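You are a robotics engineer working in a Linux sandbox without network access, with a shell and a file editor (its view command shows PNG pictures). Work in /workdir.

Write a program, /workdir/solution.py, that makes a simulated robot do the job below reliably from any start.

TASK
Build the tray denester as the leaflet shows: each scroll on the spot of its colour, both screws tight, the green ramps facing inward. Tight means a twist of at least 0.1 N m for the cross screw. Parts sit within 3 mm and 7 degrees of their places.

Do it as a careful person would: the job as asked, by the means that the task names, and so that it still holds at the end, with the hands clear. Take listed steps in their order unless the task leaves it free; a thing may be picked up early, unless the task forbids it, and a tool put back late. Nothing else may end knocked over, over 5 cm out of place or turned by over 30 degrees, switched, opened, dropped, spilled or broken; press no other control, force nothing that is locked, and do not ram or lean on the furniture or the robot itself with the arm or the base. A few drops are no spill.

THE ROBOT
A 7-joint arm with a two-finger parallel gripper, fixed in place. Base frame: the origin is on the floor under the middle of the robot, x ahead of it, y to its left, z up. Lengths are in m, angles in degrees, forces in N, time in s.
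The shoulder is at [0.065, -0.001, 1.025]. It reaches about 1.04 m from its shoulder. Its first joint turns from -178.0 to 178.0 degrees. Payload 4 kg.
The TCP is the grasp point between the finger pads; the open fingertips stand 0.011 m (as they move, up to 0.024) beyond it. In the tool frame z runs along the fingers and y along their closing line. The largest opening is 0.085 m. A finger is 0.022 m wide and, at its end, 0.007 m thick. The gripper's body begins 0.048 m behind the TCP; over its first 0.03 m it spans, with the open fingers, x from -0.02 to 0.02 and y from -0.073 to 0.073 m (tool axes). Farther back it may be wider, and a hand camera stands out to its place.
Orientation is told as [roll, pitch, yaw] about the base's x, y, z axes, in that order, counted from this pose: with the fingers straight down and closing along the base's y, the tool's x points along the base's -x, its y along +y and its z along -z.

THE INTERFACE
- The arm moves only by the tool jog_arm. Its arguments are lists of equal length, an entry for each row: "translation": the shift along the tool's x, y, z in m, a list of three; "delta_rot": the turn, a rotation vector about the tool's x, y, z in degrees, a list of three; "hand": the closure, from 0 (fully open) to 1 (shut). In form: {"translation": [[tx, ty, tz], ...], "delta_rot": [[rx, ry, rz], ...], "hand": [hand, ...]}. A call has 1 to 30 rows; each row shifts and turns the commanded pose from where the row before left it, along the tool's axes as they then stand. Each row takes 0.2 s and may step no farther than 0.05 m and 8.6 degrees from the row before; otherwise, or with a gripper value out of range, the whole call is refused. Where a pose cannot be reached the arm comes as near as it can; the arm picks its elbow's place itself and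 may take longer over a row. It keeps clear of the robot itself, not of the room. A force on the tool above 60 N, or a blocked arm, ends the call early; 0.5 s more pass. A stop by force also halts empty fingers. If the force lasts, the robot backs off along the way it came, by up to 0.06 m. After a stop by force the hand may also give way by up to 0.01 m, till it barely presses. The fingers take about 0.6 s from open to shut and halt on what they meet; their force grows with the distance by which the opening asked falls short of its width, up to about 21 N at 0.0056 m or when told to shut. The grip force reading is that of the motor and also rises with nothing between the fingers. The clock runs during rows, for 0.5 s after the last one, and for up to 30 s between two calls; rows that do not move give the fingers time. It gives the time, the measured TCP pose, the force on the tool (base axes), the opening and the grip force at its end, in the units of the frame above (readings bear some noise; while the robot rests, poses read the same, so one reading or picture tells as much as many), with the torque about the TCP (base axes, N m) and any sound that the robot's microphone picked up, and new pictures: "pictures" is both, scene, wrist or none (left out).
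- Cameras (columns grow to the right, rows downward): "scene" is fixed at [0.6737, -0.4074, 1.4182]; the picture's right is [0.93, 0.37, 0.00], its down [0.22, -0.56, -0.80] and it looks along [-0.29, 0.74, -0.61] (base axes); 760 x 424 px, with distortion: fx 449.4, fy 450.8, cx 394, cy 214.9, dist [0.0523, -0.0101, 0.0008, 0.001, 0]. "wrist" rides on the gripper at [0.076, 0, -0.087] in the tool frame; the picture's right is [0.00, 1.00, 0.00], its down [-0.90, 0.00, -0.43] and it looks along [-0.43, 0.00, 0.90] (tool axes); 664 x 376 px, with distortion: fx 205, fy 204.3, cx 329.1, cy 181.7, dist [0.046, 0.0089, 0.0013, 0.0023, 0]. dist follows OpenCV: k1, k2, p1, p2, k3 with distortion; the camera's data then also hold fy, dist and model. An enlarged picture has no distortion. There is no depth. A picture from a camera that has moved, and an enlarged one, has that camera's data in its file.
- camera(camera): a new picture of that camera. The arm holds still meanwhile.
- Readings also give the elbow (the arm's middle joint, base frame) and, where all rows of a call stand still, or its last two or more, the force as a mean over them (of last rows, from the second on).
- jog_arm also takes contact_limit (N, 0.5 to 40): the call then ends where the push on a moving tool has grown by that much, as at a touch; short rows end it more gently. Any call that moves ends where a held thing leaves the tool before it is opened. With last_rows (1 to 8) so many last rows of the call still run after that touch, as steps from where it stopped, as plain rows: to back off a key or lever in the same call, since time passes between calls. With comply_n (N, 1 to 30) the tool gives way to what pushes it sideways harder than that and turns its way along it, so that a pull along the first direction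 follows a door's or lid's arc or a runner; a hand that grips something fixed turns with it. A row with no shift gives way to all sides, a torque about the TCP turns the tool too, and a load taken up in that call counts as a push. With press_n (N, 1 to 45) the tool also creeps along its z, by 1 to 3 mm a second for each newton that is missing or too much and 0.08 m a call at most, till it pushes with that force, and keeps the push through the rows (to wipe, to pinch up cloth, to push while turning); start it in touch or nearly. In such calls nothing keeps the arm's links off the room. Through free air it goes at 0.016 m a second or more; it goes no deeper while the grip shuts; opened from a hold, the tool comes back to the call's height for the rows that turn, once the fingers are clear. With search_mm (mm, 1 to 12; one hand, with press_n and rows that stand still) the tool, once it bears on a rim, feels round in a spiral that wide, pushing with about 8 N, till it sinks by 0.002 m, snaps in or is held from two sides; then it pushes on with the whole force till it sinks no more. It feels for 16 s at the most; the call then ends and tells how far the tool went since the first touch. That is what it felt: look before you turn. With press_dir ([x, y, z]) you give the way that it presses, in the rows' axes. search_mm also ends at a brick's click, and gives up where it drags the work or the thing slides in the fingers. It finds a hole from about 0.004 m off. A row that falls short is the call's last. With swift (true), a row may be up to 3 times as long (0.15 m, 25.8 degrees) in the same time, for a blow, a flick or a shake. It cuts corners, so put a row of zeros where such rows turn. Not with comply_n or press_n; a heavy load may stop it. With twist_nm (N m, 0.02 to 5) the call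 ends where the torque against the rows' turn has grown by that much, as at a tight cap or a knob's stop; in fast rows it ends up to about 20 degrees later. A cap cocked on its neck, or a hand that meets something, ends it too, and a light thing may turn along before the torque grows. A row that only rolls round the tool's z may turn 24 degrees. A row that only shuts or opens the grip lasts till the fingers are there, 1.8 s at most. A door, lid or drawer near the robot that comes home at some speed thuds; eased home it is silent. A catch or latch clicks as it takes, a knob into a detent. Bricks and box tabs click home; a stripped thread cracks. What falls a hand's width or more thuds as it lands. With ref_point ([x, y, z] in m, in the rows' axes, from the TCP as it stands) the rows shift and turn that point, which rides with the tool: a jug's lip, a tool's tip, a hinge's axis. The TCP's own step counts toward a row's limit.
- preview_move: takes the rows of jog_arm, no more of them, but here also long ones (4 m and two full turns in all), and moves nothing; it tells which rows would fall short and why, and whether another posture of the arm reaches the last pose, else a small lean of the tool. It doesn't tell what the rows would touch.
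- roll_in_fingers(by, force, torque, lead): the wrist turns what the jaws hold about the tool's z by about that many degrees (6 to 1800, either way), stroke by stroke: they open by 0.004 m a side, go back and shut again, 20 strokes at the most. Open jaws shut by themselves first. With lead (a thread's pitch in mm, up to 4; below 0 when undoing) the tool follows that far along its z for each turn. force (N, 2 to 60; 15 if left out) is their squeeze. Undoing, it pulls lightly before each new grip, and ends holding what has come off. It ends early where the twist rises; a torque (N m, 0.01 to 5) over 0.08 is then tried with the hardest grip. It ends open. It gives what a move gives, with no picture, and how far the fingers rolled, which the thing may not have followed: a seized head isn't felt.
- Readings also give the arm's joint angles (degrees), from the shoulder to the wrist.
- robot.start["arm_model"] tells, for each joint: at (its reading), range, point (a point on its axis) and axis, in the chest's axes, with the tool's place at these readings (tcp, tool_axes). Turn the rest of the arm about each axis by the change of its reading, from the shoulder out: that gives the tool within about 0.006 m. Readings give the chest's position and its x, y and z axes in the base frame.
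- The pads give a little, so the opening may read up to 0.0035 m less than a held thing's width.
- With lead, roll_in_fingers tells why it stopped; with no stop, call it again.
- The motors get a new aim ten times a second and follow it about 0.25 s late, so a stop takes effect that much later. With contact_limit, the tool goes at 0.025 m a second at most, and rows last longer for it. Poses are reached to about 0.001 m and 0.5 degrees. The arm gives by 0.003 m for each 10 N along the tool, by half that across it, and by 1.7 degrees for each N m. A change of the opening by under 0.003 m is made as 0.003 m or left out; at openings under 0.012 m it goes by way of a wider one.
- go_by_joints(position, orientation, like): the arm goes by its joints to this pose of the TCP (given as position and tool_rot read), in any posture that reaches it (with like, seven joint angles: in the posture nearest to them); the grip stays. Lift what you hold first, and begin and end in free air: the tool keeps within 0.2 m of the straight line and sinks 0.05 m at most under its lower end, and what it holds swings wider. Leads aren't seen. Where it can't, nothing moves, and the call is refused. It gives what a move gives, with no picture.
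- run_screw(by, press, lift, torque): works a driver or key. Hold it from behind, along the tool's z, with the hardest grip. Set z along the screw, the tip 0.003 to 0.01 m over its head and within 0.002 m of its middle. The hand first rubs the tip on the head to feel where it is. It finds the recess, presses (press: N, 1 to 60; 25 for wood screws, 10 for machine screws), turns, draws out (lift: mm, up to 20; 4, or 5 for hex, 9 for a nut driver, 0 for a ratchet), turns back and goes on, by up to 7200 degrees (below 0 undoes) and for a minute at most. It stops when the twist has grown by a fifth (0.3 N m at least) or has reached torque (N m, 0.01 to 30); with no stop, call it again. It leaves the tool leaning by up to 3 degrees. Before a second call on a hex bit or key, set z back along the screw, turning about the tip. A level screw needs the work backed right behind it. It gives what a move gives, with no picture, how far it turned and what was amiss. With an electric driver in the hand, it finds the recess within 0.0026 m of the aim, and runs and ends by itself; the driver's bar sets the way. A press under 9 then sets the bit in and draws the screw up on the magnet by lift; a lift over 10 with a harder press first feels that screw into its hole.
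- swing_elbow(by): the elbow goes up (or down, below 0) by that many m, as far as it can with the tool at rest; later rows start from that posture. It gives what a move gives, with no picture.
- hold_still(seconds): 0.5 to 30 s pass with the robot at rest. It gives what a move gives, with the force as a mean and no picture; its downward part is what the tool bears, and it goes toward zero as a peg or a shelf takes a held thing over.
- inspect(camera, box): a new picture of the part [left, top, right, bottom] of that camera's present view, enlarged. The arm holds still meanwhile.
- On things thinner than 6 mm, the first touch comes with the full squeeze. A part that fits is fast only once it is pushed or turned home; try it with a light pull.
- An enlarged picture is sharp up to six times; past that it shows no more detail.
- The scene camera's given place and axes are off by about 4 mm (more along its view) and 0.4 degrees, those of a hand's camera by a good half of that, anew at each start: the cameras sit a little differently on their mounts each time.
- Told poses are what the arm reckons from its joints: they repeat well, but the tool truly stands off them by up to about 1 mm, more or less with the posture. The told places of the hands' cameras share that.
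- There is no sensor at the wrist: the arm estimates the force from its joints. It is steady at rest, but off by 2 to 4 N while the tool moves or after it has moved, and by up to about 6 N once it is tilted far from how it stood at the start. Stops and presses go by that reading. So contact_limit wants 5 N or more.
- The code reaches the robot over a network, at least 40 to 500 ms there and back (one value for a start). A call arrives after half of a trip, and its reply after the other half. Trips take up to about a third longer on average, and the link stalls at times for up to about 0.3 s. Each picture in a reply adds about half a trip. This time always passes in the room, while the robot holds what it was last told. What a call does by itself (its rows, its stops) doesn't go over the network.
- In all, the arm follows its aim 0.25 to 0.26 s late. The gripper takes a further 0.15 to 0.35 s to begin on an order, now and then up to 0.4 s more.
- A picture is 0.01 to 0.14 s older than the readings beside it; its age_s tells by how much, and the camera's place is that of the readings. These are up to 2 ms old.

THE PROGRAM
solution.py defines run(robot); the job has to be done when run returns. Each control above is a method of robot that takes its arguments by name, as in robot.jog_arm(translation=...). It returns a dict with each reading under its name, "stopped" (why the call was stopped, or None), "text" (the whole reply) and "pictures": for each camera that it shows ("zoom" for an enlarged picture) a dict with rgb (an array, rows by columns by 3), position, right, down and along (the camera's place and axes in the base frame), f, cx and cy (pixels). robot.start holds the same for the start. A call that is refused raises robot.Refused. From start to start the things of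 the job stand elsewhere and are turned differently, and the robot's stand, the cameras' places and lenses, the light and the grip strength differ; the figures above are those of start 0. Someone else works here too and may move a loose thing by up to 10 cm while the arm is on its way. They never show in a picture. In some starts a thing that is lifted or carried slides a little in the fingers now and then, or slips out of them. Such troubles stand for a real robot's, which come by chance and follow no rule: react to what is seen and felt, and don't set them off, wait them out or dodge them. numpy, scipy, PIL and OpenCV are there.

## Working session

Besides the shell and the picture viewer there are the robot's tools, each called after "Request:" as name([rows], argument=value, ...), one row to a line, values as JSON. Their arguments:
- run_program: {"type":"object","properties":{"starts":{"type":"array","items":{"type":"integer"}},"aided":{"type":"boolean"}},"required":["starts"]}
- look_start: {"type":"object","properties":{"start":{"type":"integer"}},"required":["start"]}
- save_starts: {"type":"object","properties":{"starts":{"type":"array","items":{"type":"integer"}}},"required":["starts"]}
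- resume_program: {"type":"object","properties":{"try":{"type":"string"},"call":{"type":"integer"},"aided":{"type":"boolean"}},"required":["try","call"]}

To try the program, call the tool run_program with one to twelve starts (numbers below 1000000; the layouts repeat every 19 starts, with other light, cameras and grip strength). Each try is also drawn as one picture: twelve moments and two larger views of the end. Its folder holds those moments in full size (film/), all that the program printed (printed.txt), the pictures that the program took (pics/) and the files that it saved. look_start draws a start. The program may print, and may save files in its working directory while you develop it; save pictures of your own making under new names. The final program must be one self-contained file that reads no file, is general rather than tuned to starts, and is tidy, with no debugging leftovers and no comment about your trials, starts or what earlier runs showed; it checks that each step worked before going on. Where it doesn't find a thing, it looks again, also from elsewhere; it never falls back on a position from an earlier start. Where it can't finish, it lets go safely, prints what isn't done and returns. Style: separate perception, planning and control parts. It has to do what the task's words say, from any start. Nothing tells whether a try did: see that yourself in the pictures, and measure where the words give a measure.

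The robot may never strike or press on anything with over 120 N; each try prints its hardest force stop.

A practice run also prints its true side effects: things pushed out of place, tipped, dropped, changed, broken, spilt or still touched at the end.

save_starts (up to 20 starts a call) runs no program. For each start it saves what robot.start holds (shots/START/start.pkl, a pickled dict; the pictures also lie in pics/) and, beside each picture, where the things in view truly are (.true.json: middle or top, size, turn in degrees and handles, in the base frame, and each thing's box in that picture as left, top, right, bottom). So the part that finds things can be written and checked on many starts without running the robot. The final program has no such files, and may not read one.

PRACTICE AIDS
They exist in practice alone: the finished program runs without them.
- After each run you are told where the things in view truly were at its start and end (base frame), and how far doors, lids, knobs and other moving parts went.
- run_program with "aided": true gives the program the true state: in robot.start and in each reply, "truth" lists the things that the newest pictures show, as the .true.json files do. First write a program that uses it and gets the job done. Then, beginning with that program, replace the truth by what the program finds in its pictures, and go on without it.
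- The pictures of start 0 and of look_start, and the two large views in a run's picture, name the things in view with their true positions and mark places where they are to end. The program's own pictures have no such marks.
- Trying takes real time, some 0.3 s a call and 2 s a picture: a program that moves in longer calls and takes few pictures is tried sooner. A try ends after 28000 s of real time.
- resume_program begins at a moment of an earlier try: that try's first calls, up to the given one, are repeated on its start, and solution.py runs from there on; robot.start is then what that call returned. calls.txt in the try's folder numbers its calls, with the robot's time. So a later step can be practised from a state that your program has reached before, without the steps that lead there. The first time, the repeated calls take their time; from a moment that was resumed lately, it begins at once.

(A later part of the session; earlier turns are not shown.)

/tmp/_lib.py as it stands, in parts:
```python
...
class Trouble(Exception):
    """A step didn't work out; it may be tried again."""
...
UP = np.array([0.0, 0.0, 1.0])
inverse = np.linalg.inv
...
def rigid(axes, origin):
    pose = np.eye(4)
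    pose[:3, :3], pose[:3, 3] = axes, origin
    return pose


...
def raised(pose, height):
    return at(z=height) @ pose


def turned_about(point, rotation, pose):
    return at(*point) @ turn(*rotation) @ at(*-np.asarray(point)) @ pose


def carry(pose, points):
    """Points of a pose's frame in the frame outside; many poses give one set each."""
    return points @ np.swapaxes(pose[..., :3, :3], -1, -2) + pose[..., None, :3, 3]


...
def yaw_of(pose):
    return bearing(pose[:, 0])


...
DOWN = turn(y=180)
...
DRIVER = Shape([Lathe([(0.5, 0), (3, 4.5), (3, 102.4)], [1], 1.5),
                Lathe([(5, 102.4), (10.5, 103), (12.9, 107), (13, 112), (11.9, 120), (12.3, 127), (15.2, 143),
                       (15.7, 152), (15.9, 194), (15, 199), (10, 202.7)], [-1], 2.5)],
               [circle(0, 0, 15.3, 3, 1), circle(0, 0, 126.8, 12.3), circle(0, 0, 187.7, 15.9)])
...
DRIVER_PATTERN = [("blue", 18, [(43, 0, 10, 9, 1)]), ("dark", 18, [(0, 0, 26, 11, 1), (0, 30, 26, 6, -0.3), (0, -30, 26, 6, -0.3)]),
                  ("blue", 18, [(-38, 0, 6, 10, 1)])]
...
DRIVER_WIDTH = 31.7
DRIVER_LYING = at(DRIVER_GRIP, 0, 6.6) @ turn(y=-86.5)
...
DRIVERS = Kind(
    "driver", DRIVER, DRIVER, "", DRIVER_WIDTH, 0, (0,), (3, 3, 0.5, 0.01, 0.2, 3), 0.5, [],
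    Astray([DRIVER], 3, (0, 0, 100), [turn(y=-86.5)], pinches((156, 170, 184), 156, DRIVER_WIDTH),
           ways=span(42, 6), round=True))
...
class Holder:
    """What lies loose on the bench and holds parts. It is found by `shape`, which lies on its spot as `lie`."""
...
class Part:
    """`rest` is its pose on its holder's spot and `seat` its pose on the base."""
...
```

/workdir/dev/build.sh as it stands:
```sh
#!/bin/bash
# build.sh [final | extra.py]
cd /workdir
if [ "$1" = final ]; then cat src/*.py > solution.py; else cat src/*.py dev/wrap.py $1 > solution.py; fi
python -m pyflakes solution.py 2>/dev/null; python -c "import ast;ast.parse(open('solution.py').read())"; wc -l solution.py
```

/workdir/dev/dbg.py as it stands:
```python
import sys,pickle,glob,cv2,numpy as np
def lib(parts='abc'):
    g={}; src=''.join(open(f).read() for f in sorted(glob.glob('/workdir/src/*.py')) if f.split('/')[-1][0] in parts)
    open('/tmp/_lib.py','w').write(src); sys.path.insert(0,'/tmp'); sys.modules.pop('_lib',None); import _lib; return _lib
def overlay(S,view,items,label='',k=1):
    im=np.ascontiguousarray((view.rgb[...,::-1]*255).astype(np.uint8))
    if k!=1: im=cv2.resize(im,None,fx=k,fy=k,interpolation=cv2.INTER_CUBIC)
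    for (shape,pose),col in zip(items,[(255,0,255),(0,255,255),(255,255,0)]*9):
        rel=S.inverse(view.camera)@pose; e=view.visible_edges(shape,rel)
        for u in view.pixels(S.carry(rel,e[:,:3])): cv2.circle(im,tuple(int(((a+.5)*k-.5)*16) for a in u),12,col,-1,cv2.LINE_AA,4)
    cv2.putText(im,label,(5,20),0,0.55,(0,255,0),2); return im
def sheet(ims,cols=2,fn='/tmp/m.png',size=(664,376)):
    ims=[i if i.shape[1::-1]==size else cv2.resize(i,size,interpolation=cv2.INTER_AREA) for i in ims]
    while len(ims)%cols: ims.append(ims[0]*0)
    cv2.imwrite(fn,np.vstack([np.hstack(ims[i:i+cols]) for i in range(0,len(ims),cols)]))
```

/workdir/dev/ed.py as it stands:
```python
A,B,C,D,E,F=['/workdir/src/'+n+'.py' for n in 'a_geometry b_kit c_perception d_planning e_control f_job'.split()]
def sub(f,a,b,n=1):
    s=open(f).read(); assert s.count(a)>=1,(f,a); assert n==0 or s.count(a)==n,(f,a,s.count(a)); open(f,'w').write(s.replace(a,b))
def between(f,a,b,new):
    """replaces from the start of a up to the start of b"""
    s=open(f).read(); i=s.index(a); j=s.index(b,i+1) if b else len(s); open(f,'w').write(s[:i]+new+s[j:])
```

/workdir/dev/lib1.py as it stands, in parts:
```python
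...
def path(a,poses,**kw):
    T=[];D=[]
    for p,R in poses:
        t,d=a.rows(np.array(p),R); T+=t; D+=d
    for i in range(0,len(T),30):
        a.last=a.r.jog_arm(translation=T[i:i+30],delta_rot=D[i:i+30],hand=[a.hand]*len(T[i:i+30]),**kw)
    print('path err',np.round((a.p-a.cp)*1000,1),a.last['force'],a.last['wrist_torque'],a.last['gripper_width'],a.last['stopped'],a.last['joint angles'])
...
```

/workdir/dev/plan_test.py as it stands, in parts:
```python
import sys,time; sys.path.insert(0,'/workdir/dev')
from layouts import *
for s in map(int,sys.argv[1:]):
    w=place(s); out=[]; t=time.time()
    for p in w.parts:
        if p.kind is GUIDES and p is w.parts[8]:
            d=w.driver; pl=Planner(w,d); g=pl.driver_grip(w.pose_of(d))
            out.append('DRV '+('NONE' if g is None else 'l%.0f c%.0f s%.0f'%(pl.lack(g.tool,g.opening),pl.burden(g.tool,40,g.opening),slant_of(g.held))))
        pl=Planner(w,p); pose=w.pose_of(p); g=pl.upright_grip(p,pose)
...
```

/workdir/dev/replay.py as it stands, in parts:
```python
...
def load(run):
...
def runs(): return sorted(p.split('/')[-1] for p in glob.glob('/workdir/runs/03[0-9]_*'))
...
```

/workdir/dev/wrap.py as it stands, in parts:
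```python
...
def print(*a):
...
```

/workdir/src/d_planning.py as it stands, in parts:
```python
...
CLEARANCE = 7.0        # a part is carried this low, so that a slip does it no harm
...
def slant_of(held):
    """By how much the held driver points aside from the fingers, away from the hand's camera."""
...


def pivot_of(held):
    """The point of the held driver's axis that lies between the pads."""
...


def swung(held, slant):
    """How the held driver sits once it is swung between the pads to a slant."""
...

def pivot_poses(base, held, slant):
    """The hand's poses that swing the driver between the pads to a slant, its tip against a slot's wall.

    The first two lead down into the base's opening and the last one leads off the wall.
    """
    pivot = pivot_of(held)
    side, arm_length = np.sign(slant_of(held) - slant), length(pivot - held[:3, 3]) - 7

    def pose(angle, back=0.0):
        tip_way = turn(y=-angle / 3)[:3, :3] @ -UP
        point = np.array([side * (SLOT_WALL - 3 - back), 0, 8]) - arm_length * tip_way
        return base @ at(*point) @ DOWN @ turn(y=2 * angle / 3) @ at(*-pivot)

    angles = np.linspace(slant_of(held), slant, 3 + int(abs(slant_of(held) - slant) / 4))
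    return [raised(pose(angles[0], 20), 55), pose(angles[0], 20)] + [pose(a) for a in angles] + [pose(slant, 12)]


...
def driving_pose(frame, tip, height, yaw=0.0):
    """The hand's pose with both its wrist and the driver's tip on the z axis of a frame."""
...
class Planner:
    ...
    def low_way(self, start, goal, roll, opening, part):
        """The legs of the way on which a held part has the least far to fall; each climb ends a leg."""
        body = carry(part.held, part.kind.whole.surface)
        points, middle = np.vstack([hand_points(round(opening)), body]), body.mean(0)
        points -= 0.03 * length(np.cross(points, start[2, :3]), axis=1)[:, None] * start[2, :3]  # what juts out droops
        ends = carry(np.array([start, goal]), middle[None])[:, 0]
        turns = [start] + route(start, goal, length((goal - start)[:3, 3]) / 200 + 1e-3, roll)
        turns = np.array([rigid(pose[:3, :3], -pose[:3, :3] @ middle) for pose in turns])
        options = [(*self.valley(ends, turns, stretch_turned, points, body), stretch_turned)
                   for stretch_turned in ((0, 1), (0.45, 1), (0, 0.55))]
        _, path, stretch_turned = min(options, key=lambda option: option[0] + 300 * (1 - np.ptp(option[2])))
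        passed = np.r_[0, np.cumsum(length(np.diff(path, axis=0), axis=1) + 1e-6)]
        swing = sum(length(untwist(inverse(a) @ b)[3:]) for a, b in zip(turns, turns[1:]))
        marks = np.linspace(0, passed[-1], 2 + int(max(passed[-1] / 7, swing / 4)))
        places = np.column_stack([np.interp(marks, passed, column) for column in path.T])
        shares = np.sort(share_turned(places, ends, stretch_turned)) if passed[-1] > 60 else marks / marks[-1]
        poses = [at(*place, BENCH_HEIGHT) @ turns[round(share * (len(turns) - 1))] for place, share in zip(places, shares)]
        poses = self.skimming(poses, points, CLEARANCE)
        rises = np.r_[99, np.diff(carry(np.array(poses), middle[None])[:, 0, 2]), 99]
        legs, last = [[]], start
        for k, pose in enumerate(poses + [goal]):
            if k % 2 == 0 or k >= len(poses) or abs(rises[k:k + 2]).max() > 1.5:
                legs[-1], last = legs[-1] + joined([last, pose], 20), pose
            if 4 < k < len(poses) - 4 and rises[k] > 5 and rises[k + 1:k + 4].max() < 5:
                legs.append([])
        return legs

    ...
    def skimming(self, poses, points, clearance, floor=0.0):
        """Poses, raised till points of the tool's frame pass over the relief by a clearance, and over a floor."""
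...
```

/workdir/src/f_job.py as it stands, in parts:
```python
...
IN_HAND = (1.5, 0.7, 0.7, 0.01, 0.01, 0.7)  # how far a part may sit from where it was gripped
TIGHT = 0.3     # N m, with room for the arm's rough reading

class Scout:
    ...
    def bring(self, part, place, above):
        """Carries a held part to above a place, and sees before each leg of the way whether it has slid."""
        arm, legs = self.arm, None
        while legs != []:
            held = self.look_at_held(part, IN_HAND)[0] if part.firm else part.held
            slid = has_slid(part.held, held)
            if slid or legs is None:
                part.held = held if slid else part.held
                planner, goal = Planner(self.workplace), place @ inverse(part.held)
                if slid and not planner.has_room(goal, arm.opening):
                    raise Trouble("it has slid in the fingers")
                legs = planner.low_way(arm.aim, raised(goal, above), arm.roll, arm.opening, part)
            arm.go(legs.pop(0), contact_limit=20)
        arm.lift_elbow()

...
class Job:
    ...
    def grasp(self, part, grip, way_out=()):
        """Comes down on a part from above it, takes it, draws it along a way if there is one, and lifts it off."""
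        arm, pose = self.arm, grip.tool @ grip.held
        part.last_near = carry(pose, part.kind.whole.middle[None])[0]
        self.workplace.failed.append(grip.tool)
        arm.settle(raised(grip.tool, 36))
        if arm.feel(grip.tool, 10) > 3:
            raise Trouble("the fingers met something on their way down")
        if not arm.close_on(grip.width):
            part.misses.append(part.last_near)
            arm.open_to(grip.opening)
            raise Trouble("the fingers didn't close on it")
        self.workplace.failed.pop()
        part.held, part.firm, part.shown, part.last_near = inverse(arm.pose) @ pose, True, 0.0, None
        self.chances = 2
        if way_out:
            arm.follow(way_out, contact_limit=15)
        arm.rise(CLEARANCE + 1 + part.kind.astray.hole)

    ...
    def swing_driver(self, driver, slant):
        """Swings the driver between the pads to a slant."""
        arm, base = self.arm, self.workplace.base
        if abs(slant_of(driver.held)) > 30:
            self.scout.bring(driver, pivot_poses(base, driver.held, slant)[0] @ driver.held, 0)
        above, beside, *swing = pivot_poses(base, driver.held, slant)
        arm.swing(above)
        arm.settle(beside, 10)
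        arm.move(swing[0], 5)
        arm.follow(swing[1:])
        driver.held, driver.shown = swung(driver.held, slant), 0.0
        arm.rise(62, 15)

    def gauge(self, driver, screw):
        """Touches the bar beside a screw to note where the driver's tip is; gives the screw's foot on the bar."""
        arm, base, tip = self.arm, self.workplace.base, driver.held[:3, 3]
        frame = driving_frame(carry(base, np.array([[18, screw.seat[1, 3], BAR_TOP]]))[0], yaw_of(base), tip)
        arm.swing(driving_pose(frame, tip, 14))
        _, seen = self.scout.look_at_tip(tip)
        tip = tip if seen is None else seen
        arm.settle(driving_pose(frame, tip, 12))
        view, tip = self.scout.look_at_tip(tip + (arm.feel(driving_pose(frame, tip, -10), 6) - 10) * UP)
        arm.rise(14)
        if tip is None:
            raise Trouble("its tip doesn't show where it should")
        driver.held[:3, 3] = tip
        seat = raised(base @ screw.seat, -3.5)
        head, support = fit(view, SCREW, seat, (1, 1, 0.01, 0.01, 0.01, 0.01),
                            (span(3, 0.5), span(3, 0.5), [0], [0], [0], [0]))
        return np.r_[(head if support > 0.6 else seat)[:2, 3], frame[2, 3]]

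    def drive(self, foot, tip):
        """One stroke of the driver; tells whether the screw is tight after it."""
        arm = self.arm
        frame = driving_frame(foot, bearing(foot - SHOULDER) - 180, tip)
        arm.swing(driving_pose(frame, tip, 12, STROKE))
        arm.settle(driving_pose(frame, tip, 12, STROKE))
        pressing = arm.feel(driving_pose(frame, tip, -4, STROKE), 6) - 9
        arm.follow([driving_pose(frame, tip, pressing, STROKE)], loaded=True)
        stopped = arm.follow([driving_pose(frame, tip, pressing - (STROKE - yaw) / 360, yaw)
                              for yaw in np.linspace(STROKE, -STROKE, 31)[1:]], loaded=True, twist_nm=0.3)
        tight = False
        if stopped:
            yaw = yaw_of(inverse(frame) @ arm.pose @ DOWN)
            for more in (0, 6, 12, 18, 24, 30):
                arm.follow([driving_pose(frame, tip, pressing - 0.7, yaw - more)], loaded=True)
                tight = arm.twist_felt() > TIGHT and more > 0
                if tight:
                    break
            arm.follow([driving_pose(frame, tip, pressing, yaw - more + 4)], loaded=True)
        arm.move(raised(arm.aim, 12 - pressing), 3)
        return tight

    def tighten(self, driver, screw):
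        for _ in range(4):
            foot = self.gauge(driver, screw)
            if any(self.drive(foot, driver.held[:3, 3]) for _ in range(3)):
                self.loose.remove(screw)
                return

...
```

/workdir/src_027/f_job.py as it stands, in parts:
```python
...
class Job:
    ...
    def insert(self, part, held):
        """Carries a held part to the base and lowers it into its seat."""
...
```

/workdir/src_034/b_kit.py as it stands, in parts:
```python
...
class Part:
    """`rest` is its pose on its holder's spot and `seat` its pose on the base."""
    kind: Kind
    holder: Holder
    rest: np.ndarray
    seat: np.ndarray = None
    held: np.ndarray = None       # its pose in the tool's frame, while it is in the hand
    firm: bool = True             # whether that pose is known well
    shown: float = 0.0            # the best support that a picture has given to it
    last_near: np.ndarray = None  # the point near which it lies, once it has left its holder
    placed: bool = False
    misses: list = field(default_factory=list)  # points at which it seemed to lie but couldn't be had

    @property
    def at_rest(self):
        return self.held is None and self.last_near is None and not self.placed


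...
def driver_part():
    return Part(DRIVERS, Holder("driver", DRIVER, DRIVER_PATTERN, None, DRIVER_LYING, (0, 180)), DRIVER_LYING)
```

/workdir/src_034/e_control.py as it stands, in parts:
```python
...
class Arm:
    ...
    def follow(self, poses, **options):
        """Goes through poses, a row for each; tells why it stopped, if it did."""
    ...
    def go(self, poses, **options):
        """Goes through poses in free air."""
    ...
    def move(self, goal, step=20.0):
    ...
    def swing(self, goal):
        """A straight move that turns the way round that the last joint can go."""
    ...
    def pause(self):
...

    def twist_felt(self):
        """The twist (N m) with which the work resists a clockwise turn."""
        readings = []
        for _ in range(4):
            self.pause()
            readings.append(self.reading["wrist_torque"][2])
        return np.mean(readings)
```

View /tmp/m.png

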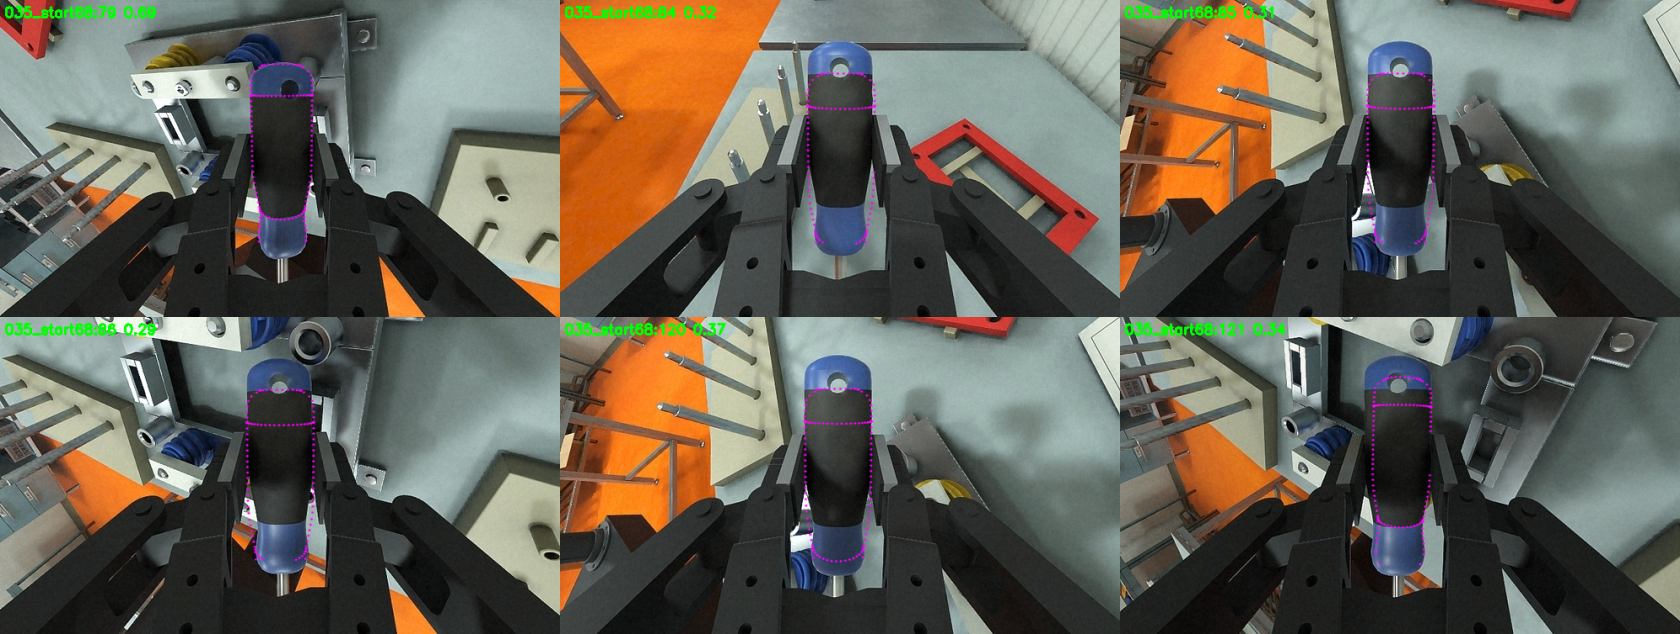

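```bash
cd /workdir; cat > dev/tipstat.py <<'EOF'
import sys; sys.path.insert(0,'/workdir/dev')
from replay import *
for run in [r for r in runs() if any(r.startswith(a) for a in sys.argv[1:])]:
    out=[]
    for i,e in enumerate(load(run)):
        T=[t for t in e['truth'] or [] if 'driver' in t['name']]
        for n,pose,sup,guess,cam,tool,op in e['fits'][:1]:
            if not T or n not in ('BIT','DRIVER') or op>36: continue
            c=carry(inverse(tool),1000*np.array([T[0]['centre']]))[0]; m=carry(inverse(tool)@pose,np.array([[0,0,101.5]]))[0]
            h=inverse(tool)@pose
            if n=='BIT': out.append('[%.0f/%.0f]'%(m[2]+101.5,c[2]+101.5))
            else: out.append('s%.0f:%+.0f,%+.0f(%.2f)'%(slant_of(h),(c-m)@h[:3,2],(c-m)@np.cross([0,1,0],h[:3,2]),sup))
    print(run[-2:],' '.join(out))
EOF
python dev/tipstat.py 034 035 | cut -c1-420
```

```text
64 s87:+0,+2(0.64) s87:-0,+2(0.74) s87:-1,+3(0.72) [167/171] [172/171] [172/171] [172/171] [172/171] [172/171] [172/170] [171/171] s87:+0,+2(0.66) s87:-0,+3(0.65)
65 s111:+0,+3(0.76) s111:+0,+3(0.73) s111:+0,+2(0.72) [169/176] [177/176] [177/176] [176/176] [176/175] [176/176] [176/175] [176/176] [176/176] [176/175] s111:+7,+6(0.27) s103:+5,+8(0.49) s103:+5,+8(0.46)
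66 s86:-1,+3(0.62) s86:-1,+2(0.67) [167/172] [172/172] [172/172] [172/172] [172/171] [172/171] [172/171] [172/171] s86:+0,+3(0.53) s86:-0,+2(0.68)
67 s86:+0,+2(0.58) s86:-1,+3(0.62) [168/171] [172/172] [172/167] [169/168] [169/165] [166/166] [166/165] [166/166] [166/165] [166/165] [166/161] [162/162] s112:+4,-10(0.32) s110:+21,+1(0.38)
68 s110:+0,+3(0.63) s110:+0,+2(0.68) s110:+1,+2(0.66) s110:-0,+3(0.65) [171/176] [177/177] [177/176] [177/177] [177/181] [182/181] [182/185] [186/186] s86:-1,+3(0.50) s86:-1,+3(0.58)
69 s87:+0,+2(0.61) s87:+0,+2(0.65) s87:-0,+2(0.62) [166/169] [170/170] [170/170] [170/170] [170/169] [170/169] [170/169] [170/170] [170/169] [170/169] s86:+8,+5(0.38) s86:+6,+6(0.39)
70 s86:-0,+3(0.58) s86:+1,+3(0.62) s86:-0,+2(0.65) [167/169] [171/170] [171/170] [171/170] [171/170] [171/170] [171/170] [170/169] s86:+4,+5(0.35) s86:+5,+6(0.39)
71 s87:-0,+2(0.58) s87:+0,+2(0.68) s87:-0,+2(0.63) [165/169] [170/169] [170/169] [170/169] [170/169] [170/169] [170/169] [170/169] [170/169] [169/169] s86:+5,+4(0.42) s86:+6,+6(0.39)
72 s93:-0,+1(0.63) s93:-0,+3(0.54) s93:-1,+3(0.64) s93:-1,+2(0.68) [167/171] [172/171] [172/170] [171/171] [171/171] [171/171] [171/170] [171/171] [171/170] [171/170] s92:-1,+4(0.61) s92:-0,+3(0.69)
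73 s86:+0,+3(0.70) s86:-0,+4(0.62) s86:+1,+3(0.65) [167/171] [171/171] [171/168] [169/168] [169/168] [168/168] [168/167] [168/168] s87:+2,+5(0.30) s87:+3,+7(0.33)
74 s86:-2,+1(0.61) s86:-1,+0(0.69) [166/169] [170/170] [170/170] [170/170] [170/170] [170/170] [170/169] [169/170] s80:+8,+6(0.45) s80:+9,+7(0.43)
75 s93:+1,+3(0.64) s89:-0,+3(0.65) s89:-0,+4(0.70) [174/177] [177/176] [177/176] [177/177] [177/182] [183/183] [183/183] [183/182] [183/188] [188/188] s93:+10,-1(0.20) s80:+18,+20(0.36)
68 s110:+0,+2(0.63) s110:+1,+3(0.66) s110:+1,+2(0.69) [172/176] [177/176] [177/176] [177/177] s114:+15,-1(0.32) s114:+15,-1(0.31) s114:+16,+1(0.29) s-112:-0,-3(0.61) s-112:+0,-3(0.78) s110:+1,+3(0.65) s110:+1,+3(0.68) s110:+1,+3(0.76) [171/176] [177/176] s114:+15,+3(0.33) s114:+15,+2(0.37) s118:+7,+17(0.34) s82:-1,+2(0.65) s110:-0,+5(0.71)
76 s87:+1,+3(0.68) s87:-1,+1(0.69) s87:+0,+3(0.61) s87:-0,+2(0.72) [169/175] [175/174] [175/174] [175/174] s79:+12,+12(0.45) s79:+12,+11(0.50) s79:+12,+11(0.42) s86:+0,+3(0.66) s86:+0,+3(0.72) s86:+0,+2(0.67) [169/173] [174/173] s90:+3,+3(0.60) s90:+2,+2(0.59) s86:+1,+2(0.52) s86:+1,+1(0.54) [168/170] [172/170] s90:-0,+1(0.19) s90:+1,-0(0.32) s87:+0,-5(0.58) s87:+0,-5(0.56) s87:-0,-5(0.59) [167/171] [173/171] s86:+1,
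77 s86:-0,+2(0.68) s89:+0,+3(0.68) s86:-1,+2(0.68) s86:-1,+1(0.66) [167/170] [171/171] [171/168] [168/168] s94:+1,+1(0.42) s88:-0,+4(0.52) s87:-1,+2(0.67) s84:-1,+3(0.74) [168/173] [173/173] s90:+1,+2(0.37) s98:-1,-7(0.50) s87:+2,+1(0.56) s87:+2,+1(0.63) [167/168] [169/169] s86:-0,+3(0.61) s86:+0,+2(0.64)
78 s87:+2,+4(0.54) s86:-1,+1(0.67) [162/170] [171/171] s90:-3,+5(0.30) s94:+4,+4(0.50) s87:-1,+2(0.73) s87:-1,+1(0.65) [167/172] [172/172] [172/171] [172/172] [172/170] [171/171] s90:+1,+6(0.30) s87:-1,+2(0.72) s87:-1,+1(0.66) [167/171] [172/172] s94:+11,+5(0.42) s87:+2,+2(0.59) s87:+3,+2(0.61) s87:+4,+1(0.65) [167/167] [168/168] s96:+14,+3(0.35) s95:+11,+2(0.34) s86:-1,-6(0.71) s86:-0,-6(0.55) [167/171] [173/172]
79 s87:-0,+3(0.56) s87:+1,+3(0.58) s87:-0,+3(0.58) s87:-0,+3(0.64) [166/169] [171/170] [171/169] [170/169] s89:-0,+5(0.45) s89:+1,+3(0.59) s86:+0,+3(0.65) s86:+0,+3(0.67) s86:-0,+3(0.64) [166/170] [171/170] s103:+4,-6(0.48) s108:+2,-9(0.53) s87:+2,+1(0.56) s87:+1,-0(0.57) s87:+2,+1(0.55) s87:+1,+0(0.56) [166/169] [170/169] s-102:-1,-1(0.47) s86:+2,+0(0.55) s86:+1,+1(0.50) s86:+2,+1(0.55) [166/168] [169/168]
80 s87:-1,+1(0.59) s87:-1,+1(0.65) s87:-1,+2(0.66) [168/173] [172/173] [172/168] [167/168] s90:+4,+7(0.30) s90:+3,+7(0.22) s87:-1,+2(0.60) s87:-0,+2(0.70) s87:-1,+2(0.65) [166/170] [171/171] s98:+1,+2(0.47) s98:+1,+2(0.54) s86:-1,+3(0.59) s86:-1,+2(0.67) s86:-1,+2(0.64) [166/170] [171/171] s101:+1,+1(0.58)
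```

```bash
cd /workdir; cat > dev/swingstat.py <<'EOF'
import sys; sys.path.insert(0,'/workdir/dev')
from replay import *
def piv(held,z):
    tip,axis=held[:3,3],held[:3,2]; return tip+axis*((z*UP-tip)@axis)
cases=[]
for run in [r for r in runs() if r[:3] in ('032','034','035')]:
    before=tip=None
    for i,e in enumerate(load(run)):
        T=[t for t in e['truth'] or [] if 'driver' in t['name']]
        for n,pose,sup,guess,cam,tool,op in e['fits'][:1]:
            if n=='BIT' and sup>0.6: tip=(inverse(tool)@pose)[:3,3]
            elif n=='DRIVER' and op<36 and T:
                g=inverse(tool)@guess
                if tip is not None and before is not None and 60<slant_of(g)<120:
                    cases.append((run,i,before,tip,slant_of(g),carry(inverse(tool),1000*np.array([T[0]['centre']]))[0],g))
                before,tip=g,None
pickle.dump(cases,open('/tmp/swing.pkl','wb'))
for z,tilt in product((13,16,19),(0,1)):
    E=[]
    for run,i,before,tip,slant,c,g in cases:
        p=piv(before,z); held=turned_about(p,(0,slant_of(before),0),before)
        if tilt:
            p=piv(held,z); held=turned_about(p,(0,np.degrees(np.arctan2(tip[0]-p[0],tip[2]-p[2])),0),held)
        held[:3,3]=tip
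        held=turned_about(piv(held,z),(0,slant_of(held)-slant,0),held)
        d=c-carry(held,np.array([[0,0,101.5]]))[0]; E.append((d@held[:3,2],d@np.cross([0,1,0],held[:3,2])))
    E=np.array(E); print(z,tilt,len(E),'mean',E.mean(0).round(1),'sd',E.std(0).round(1),'max',abs(E).max(0).round(1))
    if z==16 and tilt: print(' '.join('%s:%+.0f,%+.0f'%(c[0][-2:],*e) for c,e in zip(cases,E)))
EOF
python dev/swingstat.py
```

```text
13 0 71 mean [5.8 4.4] sd [5.  2.9] max [23.2 10.6]
13 1 71 mean [1.8 4.4] sd [3.7 3.1] max [11.9 10.8]
16 0 71 mean [2.9 7.3] sd [4.9 2.9] max [20.1 13.6]
16 1 71 mean [-1.   7.4] sd [3.5 3.2] max [ 8.4 13.8]
52:+1,+9 52:-3,+8 52:+1,+9 52:-4,+8 52:+1,+9 54:-5,+10 54:+1,+10 54:-0,+9 55:+1,+9 55:+1,+10 55:-6,+9 55:-3,+7 56:+7,+5 56:+8,+5 56:+2,+4 56:+6,-2 57:+2,+9 57:+2,+6 57:-4,+12 58:-1,+7 58:-4,+3 58:-2,+3 59:-4,+7 59:-6,+9 59:-0,+8 59:-1,+9 60:+0,+10 60:-3,+9 60:-3,+8 60:+0,+9 61:+1,+8 61:-1,+9 61:-5,+8 61:-0,+7 62:-0,+8 62:-3,+10 62:+1,+10 63:+1,+9 63:-4,+10 63:-1,+10 63:-1,+11 64:-0,+8 65:-1,+7 66:+1,+8 67:-8,+14 68:-6,+4 69:+1,+9 70:-2,+9 71:-3,+8 72:-2,+8 73:-1,+10 74:+0,+6 75:+5,+2 68:+5,-1 68:+6,+4 76:+6,+8 76:-5,+8 76:-3,+4 76:+1,+1 77:-1,+10 77:-6,+6 77:-2,+1 78:-6,+9 78:-3,+10 78:-5,+7 78:-0,+5 79:-1,+10 79:-5,+8 80:-8,+11 80:-3,+2 80:+2,-3
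19 0 71 mean [-0.1 10.3] sd [4.8 3. ] max [16.9 16.6]
19 1 71 mean [-3.9 10.3] sd [3.3 3.2] max [11.  16.8]
```

```bash
cd /workdir; cat > /tmp/e2.py <<'EOF'
import sys; sys.path.insert(0,'/workdir/dev')
from ed import *
sub(D,'''def pivot_poses(base, held, slant):''','''def with_tip(held, tip):
    """How the held driver sits if it has swung and slid between the pads till its tip is at this point."""
    x, _, z = tip - pivot_of(held)
    return rigid(swung(held, np.degrees(np.arctan2(-x, z)))[:3, :3], tip)


def pivot_poses(base, held, slant):''')
sub(F,'''        driver.held[:3, 3] = tip
''','''        driver.held = with_tip(driver.held, tip)
''')
sub(B,'''    shown: float = 0.0 ''','''    doubt: float = 0.0            # how much more room than usual it needs when it is carried
    shown: float = 0.0 ''')
sub(D,'''poses = self.skimming(poses, points, CLEARANCE)''','''poses = self.skimming(poses, points, CLEARANCE + part.doubt)''')
sub(F,'''        part.held, part.firm, part.shown, part.last_near = inverse(arm.pose) @ pose, True, 0.0, None
        self.chances = 2
''','''        part.held, part.last_near = inverse(arm.pose) @ pose, None
        part.firm, part.doubt, part.shown, self.chances = True, 0.0, 0.0, 2
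''')
sub(F,'''            arm.go(legs.pop(0), contact_limit=20)
''','''            if arm.follow(legs.pop(0), contact_limit=20):
                part.doubt += 15
                raise Trouble("it met something on its way")
''')
sub(F,'''        arm.follow(swing[1:])
        driver.held, driver.shown = swung(driver.held, slant), 0.0
''','''        arm.load = DRIVER_WIDTH  # the handle isn't quite round, and may roll between the pads from here on
        arm.follow(swing[1:])
        driver.held, driver.doubt, driver.shown = swung(driver.held, slant), 8.0, 0.0
''')
between(F,'''        tight = False
        if stopped:''','''        arm.move(raised(arm.aim, 12 - pressing), 3)''','''        yaw = yaw_of(inverse(frame) @ arm.pose @ DOWN)
        tight = bool(stopped) and self.resistance(lambda more: driving_pose(frame, tip, pressing - 0.7, yaw - more)) > TIGHT
''')
sub(F,'''    def tighten(self, driver, screw):''','''    def resistance(self, pose_at):
        """The twist with which a screw resists; `pose_at` gives the hand's pose for so many degrees more.

        The arm's reading has an offset, which shows once the driver is eased off within its play.
        """
        twists = []
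        for more in range(0, 31, 6):
            twists.append(self.arm.twist_at(pose_at(more)))
            if twists[-1] - twists[0] > 2.4 * TIGHT:
                break
        return np.mean(twists[-2:]) - np.mean([self.arm.twist_at(pose_at(more - less)) for less in (3, 5, 7)])

    def tighten(self, driver, screw):''')
sub(F,'''TIGHT = 0.3     # N m, with room for the arm's rough reading''','''TIGHT = 0.25    # N m: the 0.1 that is asked for, and room for the arm's rough reading''')
between(E,'    def twist_felt(self):',None,'''    def twist_at(self, pose):
        """Goes to a pose near by, and gives the twist (N m) with which the work resists a clockwise turn there."""
        self.follow([pose], loaded=True)
        self.pause()
        return self.reading["wrist_torque"][2]


''')
EOF
python /tmp/e2.py; sed -n '/def drive/,/def lies_home/p' src/f_job.py; for s in 76 78 79 80; do grep -B2 ">> The driver: it has slipped" runs/035_start$s/log.txt | grep -v Tz | cut -c1-150; done
```

```text
    def drive(self, foot, tip):
        """One stroke of the driver; tells whether the screw is tight after it."""
        arm = self.arm
        frame = driving_frame(foot, bearing(foot - SHOULDER) - 180, tip)
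        arm.swing(driving_pose(frame, tip, 12, STROKE))
        arm.settle(driving_pose(frame, tip, 12, STROKE))
        pressing = arm.feel(driving_pose(frame, tip, -4, STROKE), 6) - 9
        arm.follow([driving_pose(frame, tip, pressing, STROKE)], loaded=True)
        stopped = arm.follow([driving_pose(frame, tip, pressing - (STROKE - yaw) / 360, yaw)
                              for yaw in np.linspace(STROKE, -STROKE, 31)[1:]], loaded=True, twist_nm=0.3)
        yaw = yaw_of(inverse(frame) @ arm.pose @ DOWN)
        tight = bool(stopped) and self.resistance(lambda more: driving_pose(frame, tip, pressing - 0.7, yaw - more)) > TIGHT
        arm.move(raised(arm.aim, 12 - pressing), 3)
        return tight

    def resistance(self, pose_at):
        """The twist with which a screw resists; `pose_at` gives the hand's pose for so many degrees more.

        The arm's reading has an offset, which shows once the driver is eased off within its play.
        """
        twists = []
        for more in range(0, 31, 6):
            twists.append(self.arm.twist_at(pose_at(more)))
            if twists[-1] - twists[0] > 2.4 * TIGHT:
                break
        return np.mean(twists[-2:]) - np.mean([self.arm.twist_at(pose_at(more - less)) for less in (3, 5, 7)])

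    def tighten(self, driver, screw):
        for _ in range(4):
            foot = self.gauge(driver, screw)
            if any(self.drive(foot, driver.held[:3, 3]) for _ in range(3)):
                self.loose.remove(screw)
                return

    def lies_home(self, driver, pose):
590 t1286  go<move [445.6, 482.3, 942.2] [-0.1, 0.0, -45.1] w33.6 F [0.6, -1.2, -2.3] j [13, 53, -9, 79, 89]   
591 t1292  swing_driver<use_driver [407.0, 519.5, 917.1] [-0.7, 60.3, -45.8] w29.3 F [-2.0, 3.5, -0.4] j [-12, 61, -48, 79, 119]   
>> The driver: it has slipped from the fingers.
659 t1653  go<move [409.9, 446.3, 944.3] [0.2, 0.0, -45.0] w33.1 F [0.3, -1.7, -1.9] j [6, 68, -4, 72, 85]   
660 t1658  swing_driver<use_driver [372.7, 482.7, 918.9] [-0.6, 60.5, -45.6] w29.2 F [-3.2, 1.2, 0.9] j [-19, 75, -45, 73, 124]   
>> The driver: it has slipped from the fingers.
529 t1306  _drive<<genexpr> [464.4, 340.5, 983.8] [0.3, 0.1, -65.8] w33.7 F [0.7, -2.6, 5.5] j [0, 73, 0, 73, 74]   
>> The driver: it has slipped from the fingers.
--
682 t1901  _drive<<genexpr> [465.3, 341.0, 982.9] [0.1, 0.2, -69.8] w33.7 F [-2.2, -1.1, 5.2] j [4, 73, -2, 73, 72]   
>> The driver: it has slipped from the fingers.
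411 t973  go<move [375.3, 412.1, 942.3] [-0.1, -0.1, -45.3] w33.5 F [-0.4, -1.4, -0.9] j [0, 80, 0, 66, 82]   
412 t979  swing_driver<use_driver [339.3, 448.3, 917.8] [-0.5, 60.2, -45.7] w29.2 F [-0.7, -1.4, -1.7] j [-24, 86, -43, 67, 127]   
>> The driver: it has slipped from the fingers.
--
543 t1341  go<move [373.9, 411.2, 943.1] [-0.1, -0.1, -45.7] w33.5 F [2.2, -2.1, -1.4] j [0, 80, 0, 66, 81]   
544 t1347  swing_driver<use_driver [338.2, 447.7, 917.8] [-0.4, 60.5, -45.9] w29.2 F [-1.4, -1.8, -0.6] j [-25, 87, -42, 66, 127]   
>> The driver: it has slipped from the fingers.
```

```bash
cd /workdir; cat > /tmp/e3.py <<'EOF'
import sys; sys.path.insert(0,'/workdir/dev')
from ed import *
sub(F,'''        part.held, part.last_near = inverse(arm.pose) @ pose, None
        part.firm, part.doubt, part.shown, self.chances = True, 0.0, 0.0, 2
''','''        part.held, part.firm, part.shown, part.last_near = inverse(arm.pose) @ pose, True, 0.0, None
        self.chances = 2
''')
sub(F,'''driver.held, driver.doubt, driver.shown = swung(driver.held, slant), 8.0, 0.0''','''driver.held, driver.shown = swung(driver.held, slant), 0.0''')
sub(B,'''    return Part(DRIVERS, Holder("driver", DRIVER, DRIVER_PATTERN, None, DRIVER_LYING, (0, 180)), DRIVER_LYING)''',
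'''    holder = Holder("driver", DRIVER, DRIVER_PATTERN, None, DRIVER_LYING, (0, 180))
    return Part(DRIVERS, holder, DRIVER_LYING, doubt=8.0)''')
EOF
python /tmp/e3.py; cat > dev/drv.py <<'EOF'
import sys,re,glob,numpy as np
for f in sorted(sum([glob.glob(f'/workdir/runs/{r}*/log.txt') for r in sys.argv[1:]],[])):
    out=[]; tz=[]
    for l in open(f):
        if l.startswith('   Tz'): tz.append(float(l.split()[1]))
        elif 'twist_at' not in l:
            if len(tz)>4: out.append('[%d: %.2f = %.2f - %.2f]'%(len(tz)-3,np.mean(tz[-5:-3])-np.mean(tz[-3:]),np.mean(tz[-5:-3]),np.mean(tz[-3:])))
            tz=[]
            if 'feel<gauge' in l: out.append('G')
            elif 'feel<drive' in l: out.append('s')
            elif 'SOUND' in l: out.append('SOUND '+l.split('SOUND')[1][:40])
    print(f.split('/')[-2],' '.join(out))
EOF
dev/build.sh dev/x_trace.py; python dev/plan_test.py 0 11 2>&1 | tail -5
```

```text
2424 solution.py
0 2s DRV l0 c3 s87
11 2s bar l1 g13 c15/3 | DRV l0 c3 s75 | fra l2 g13 c15/0
```

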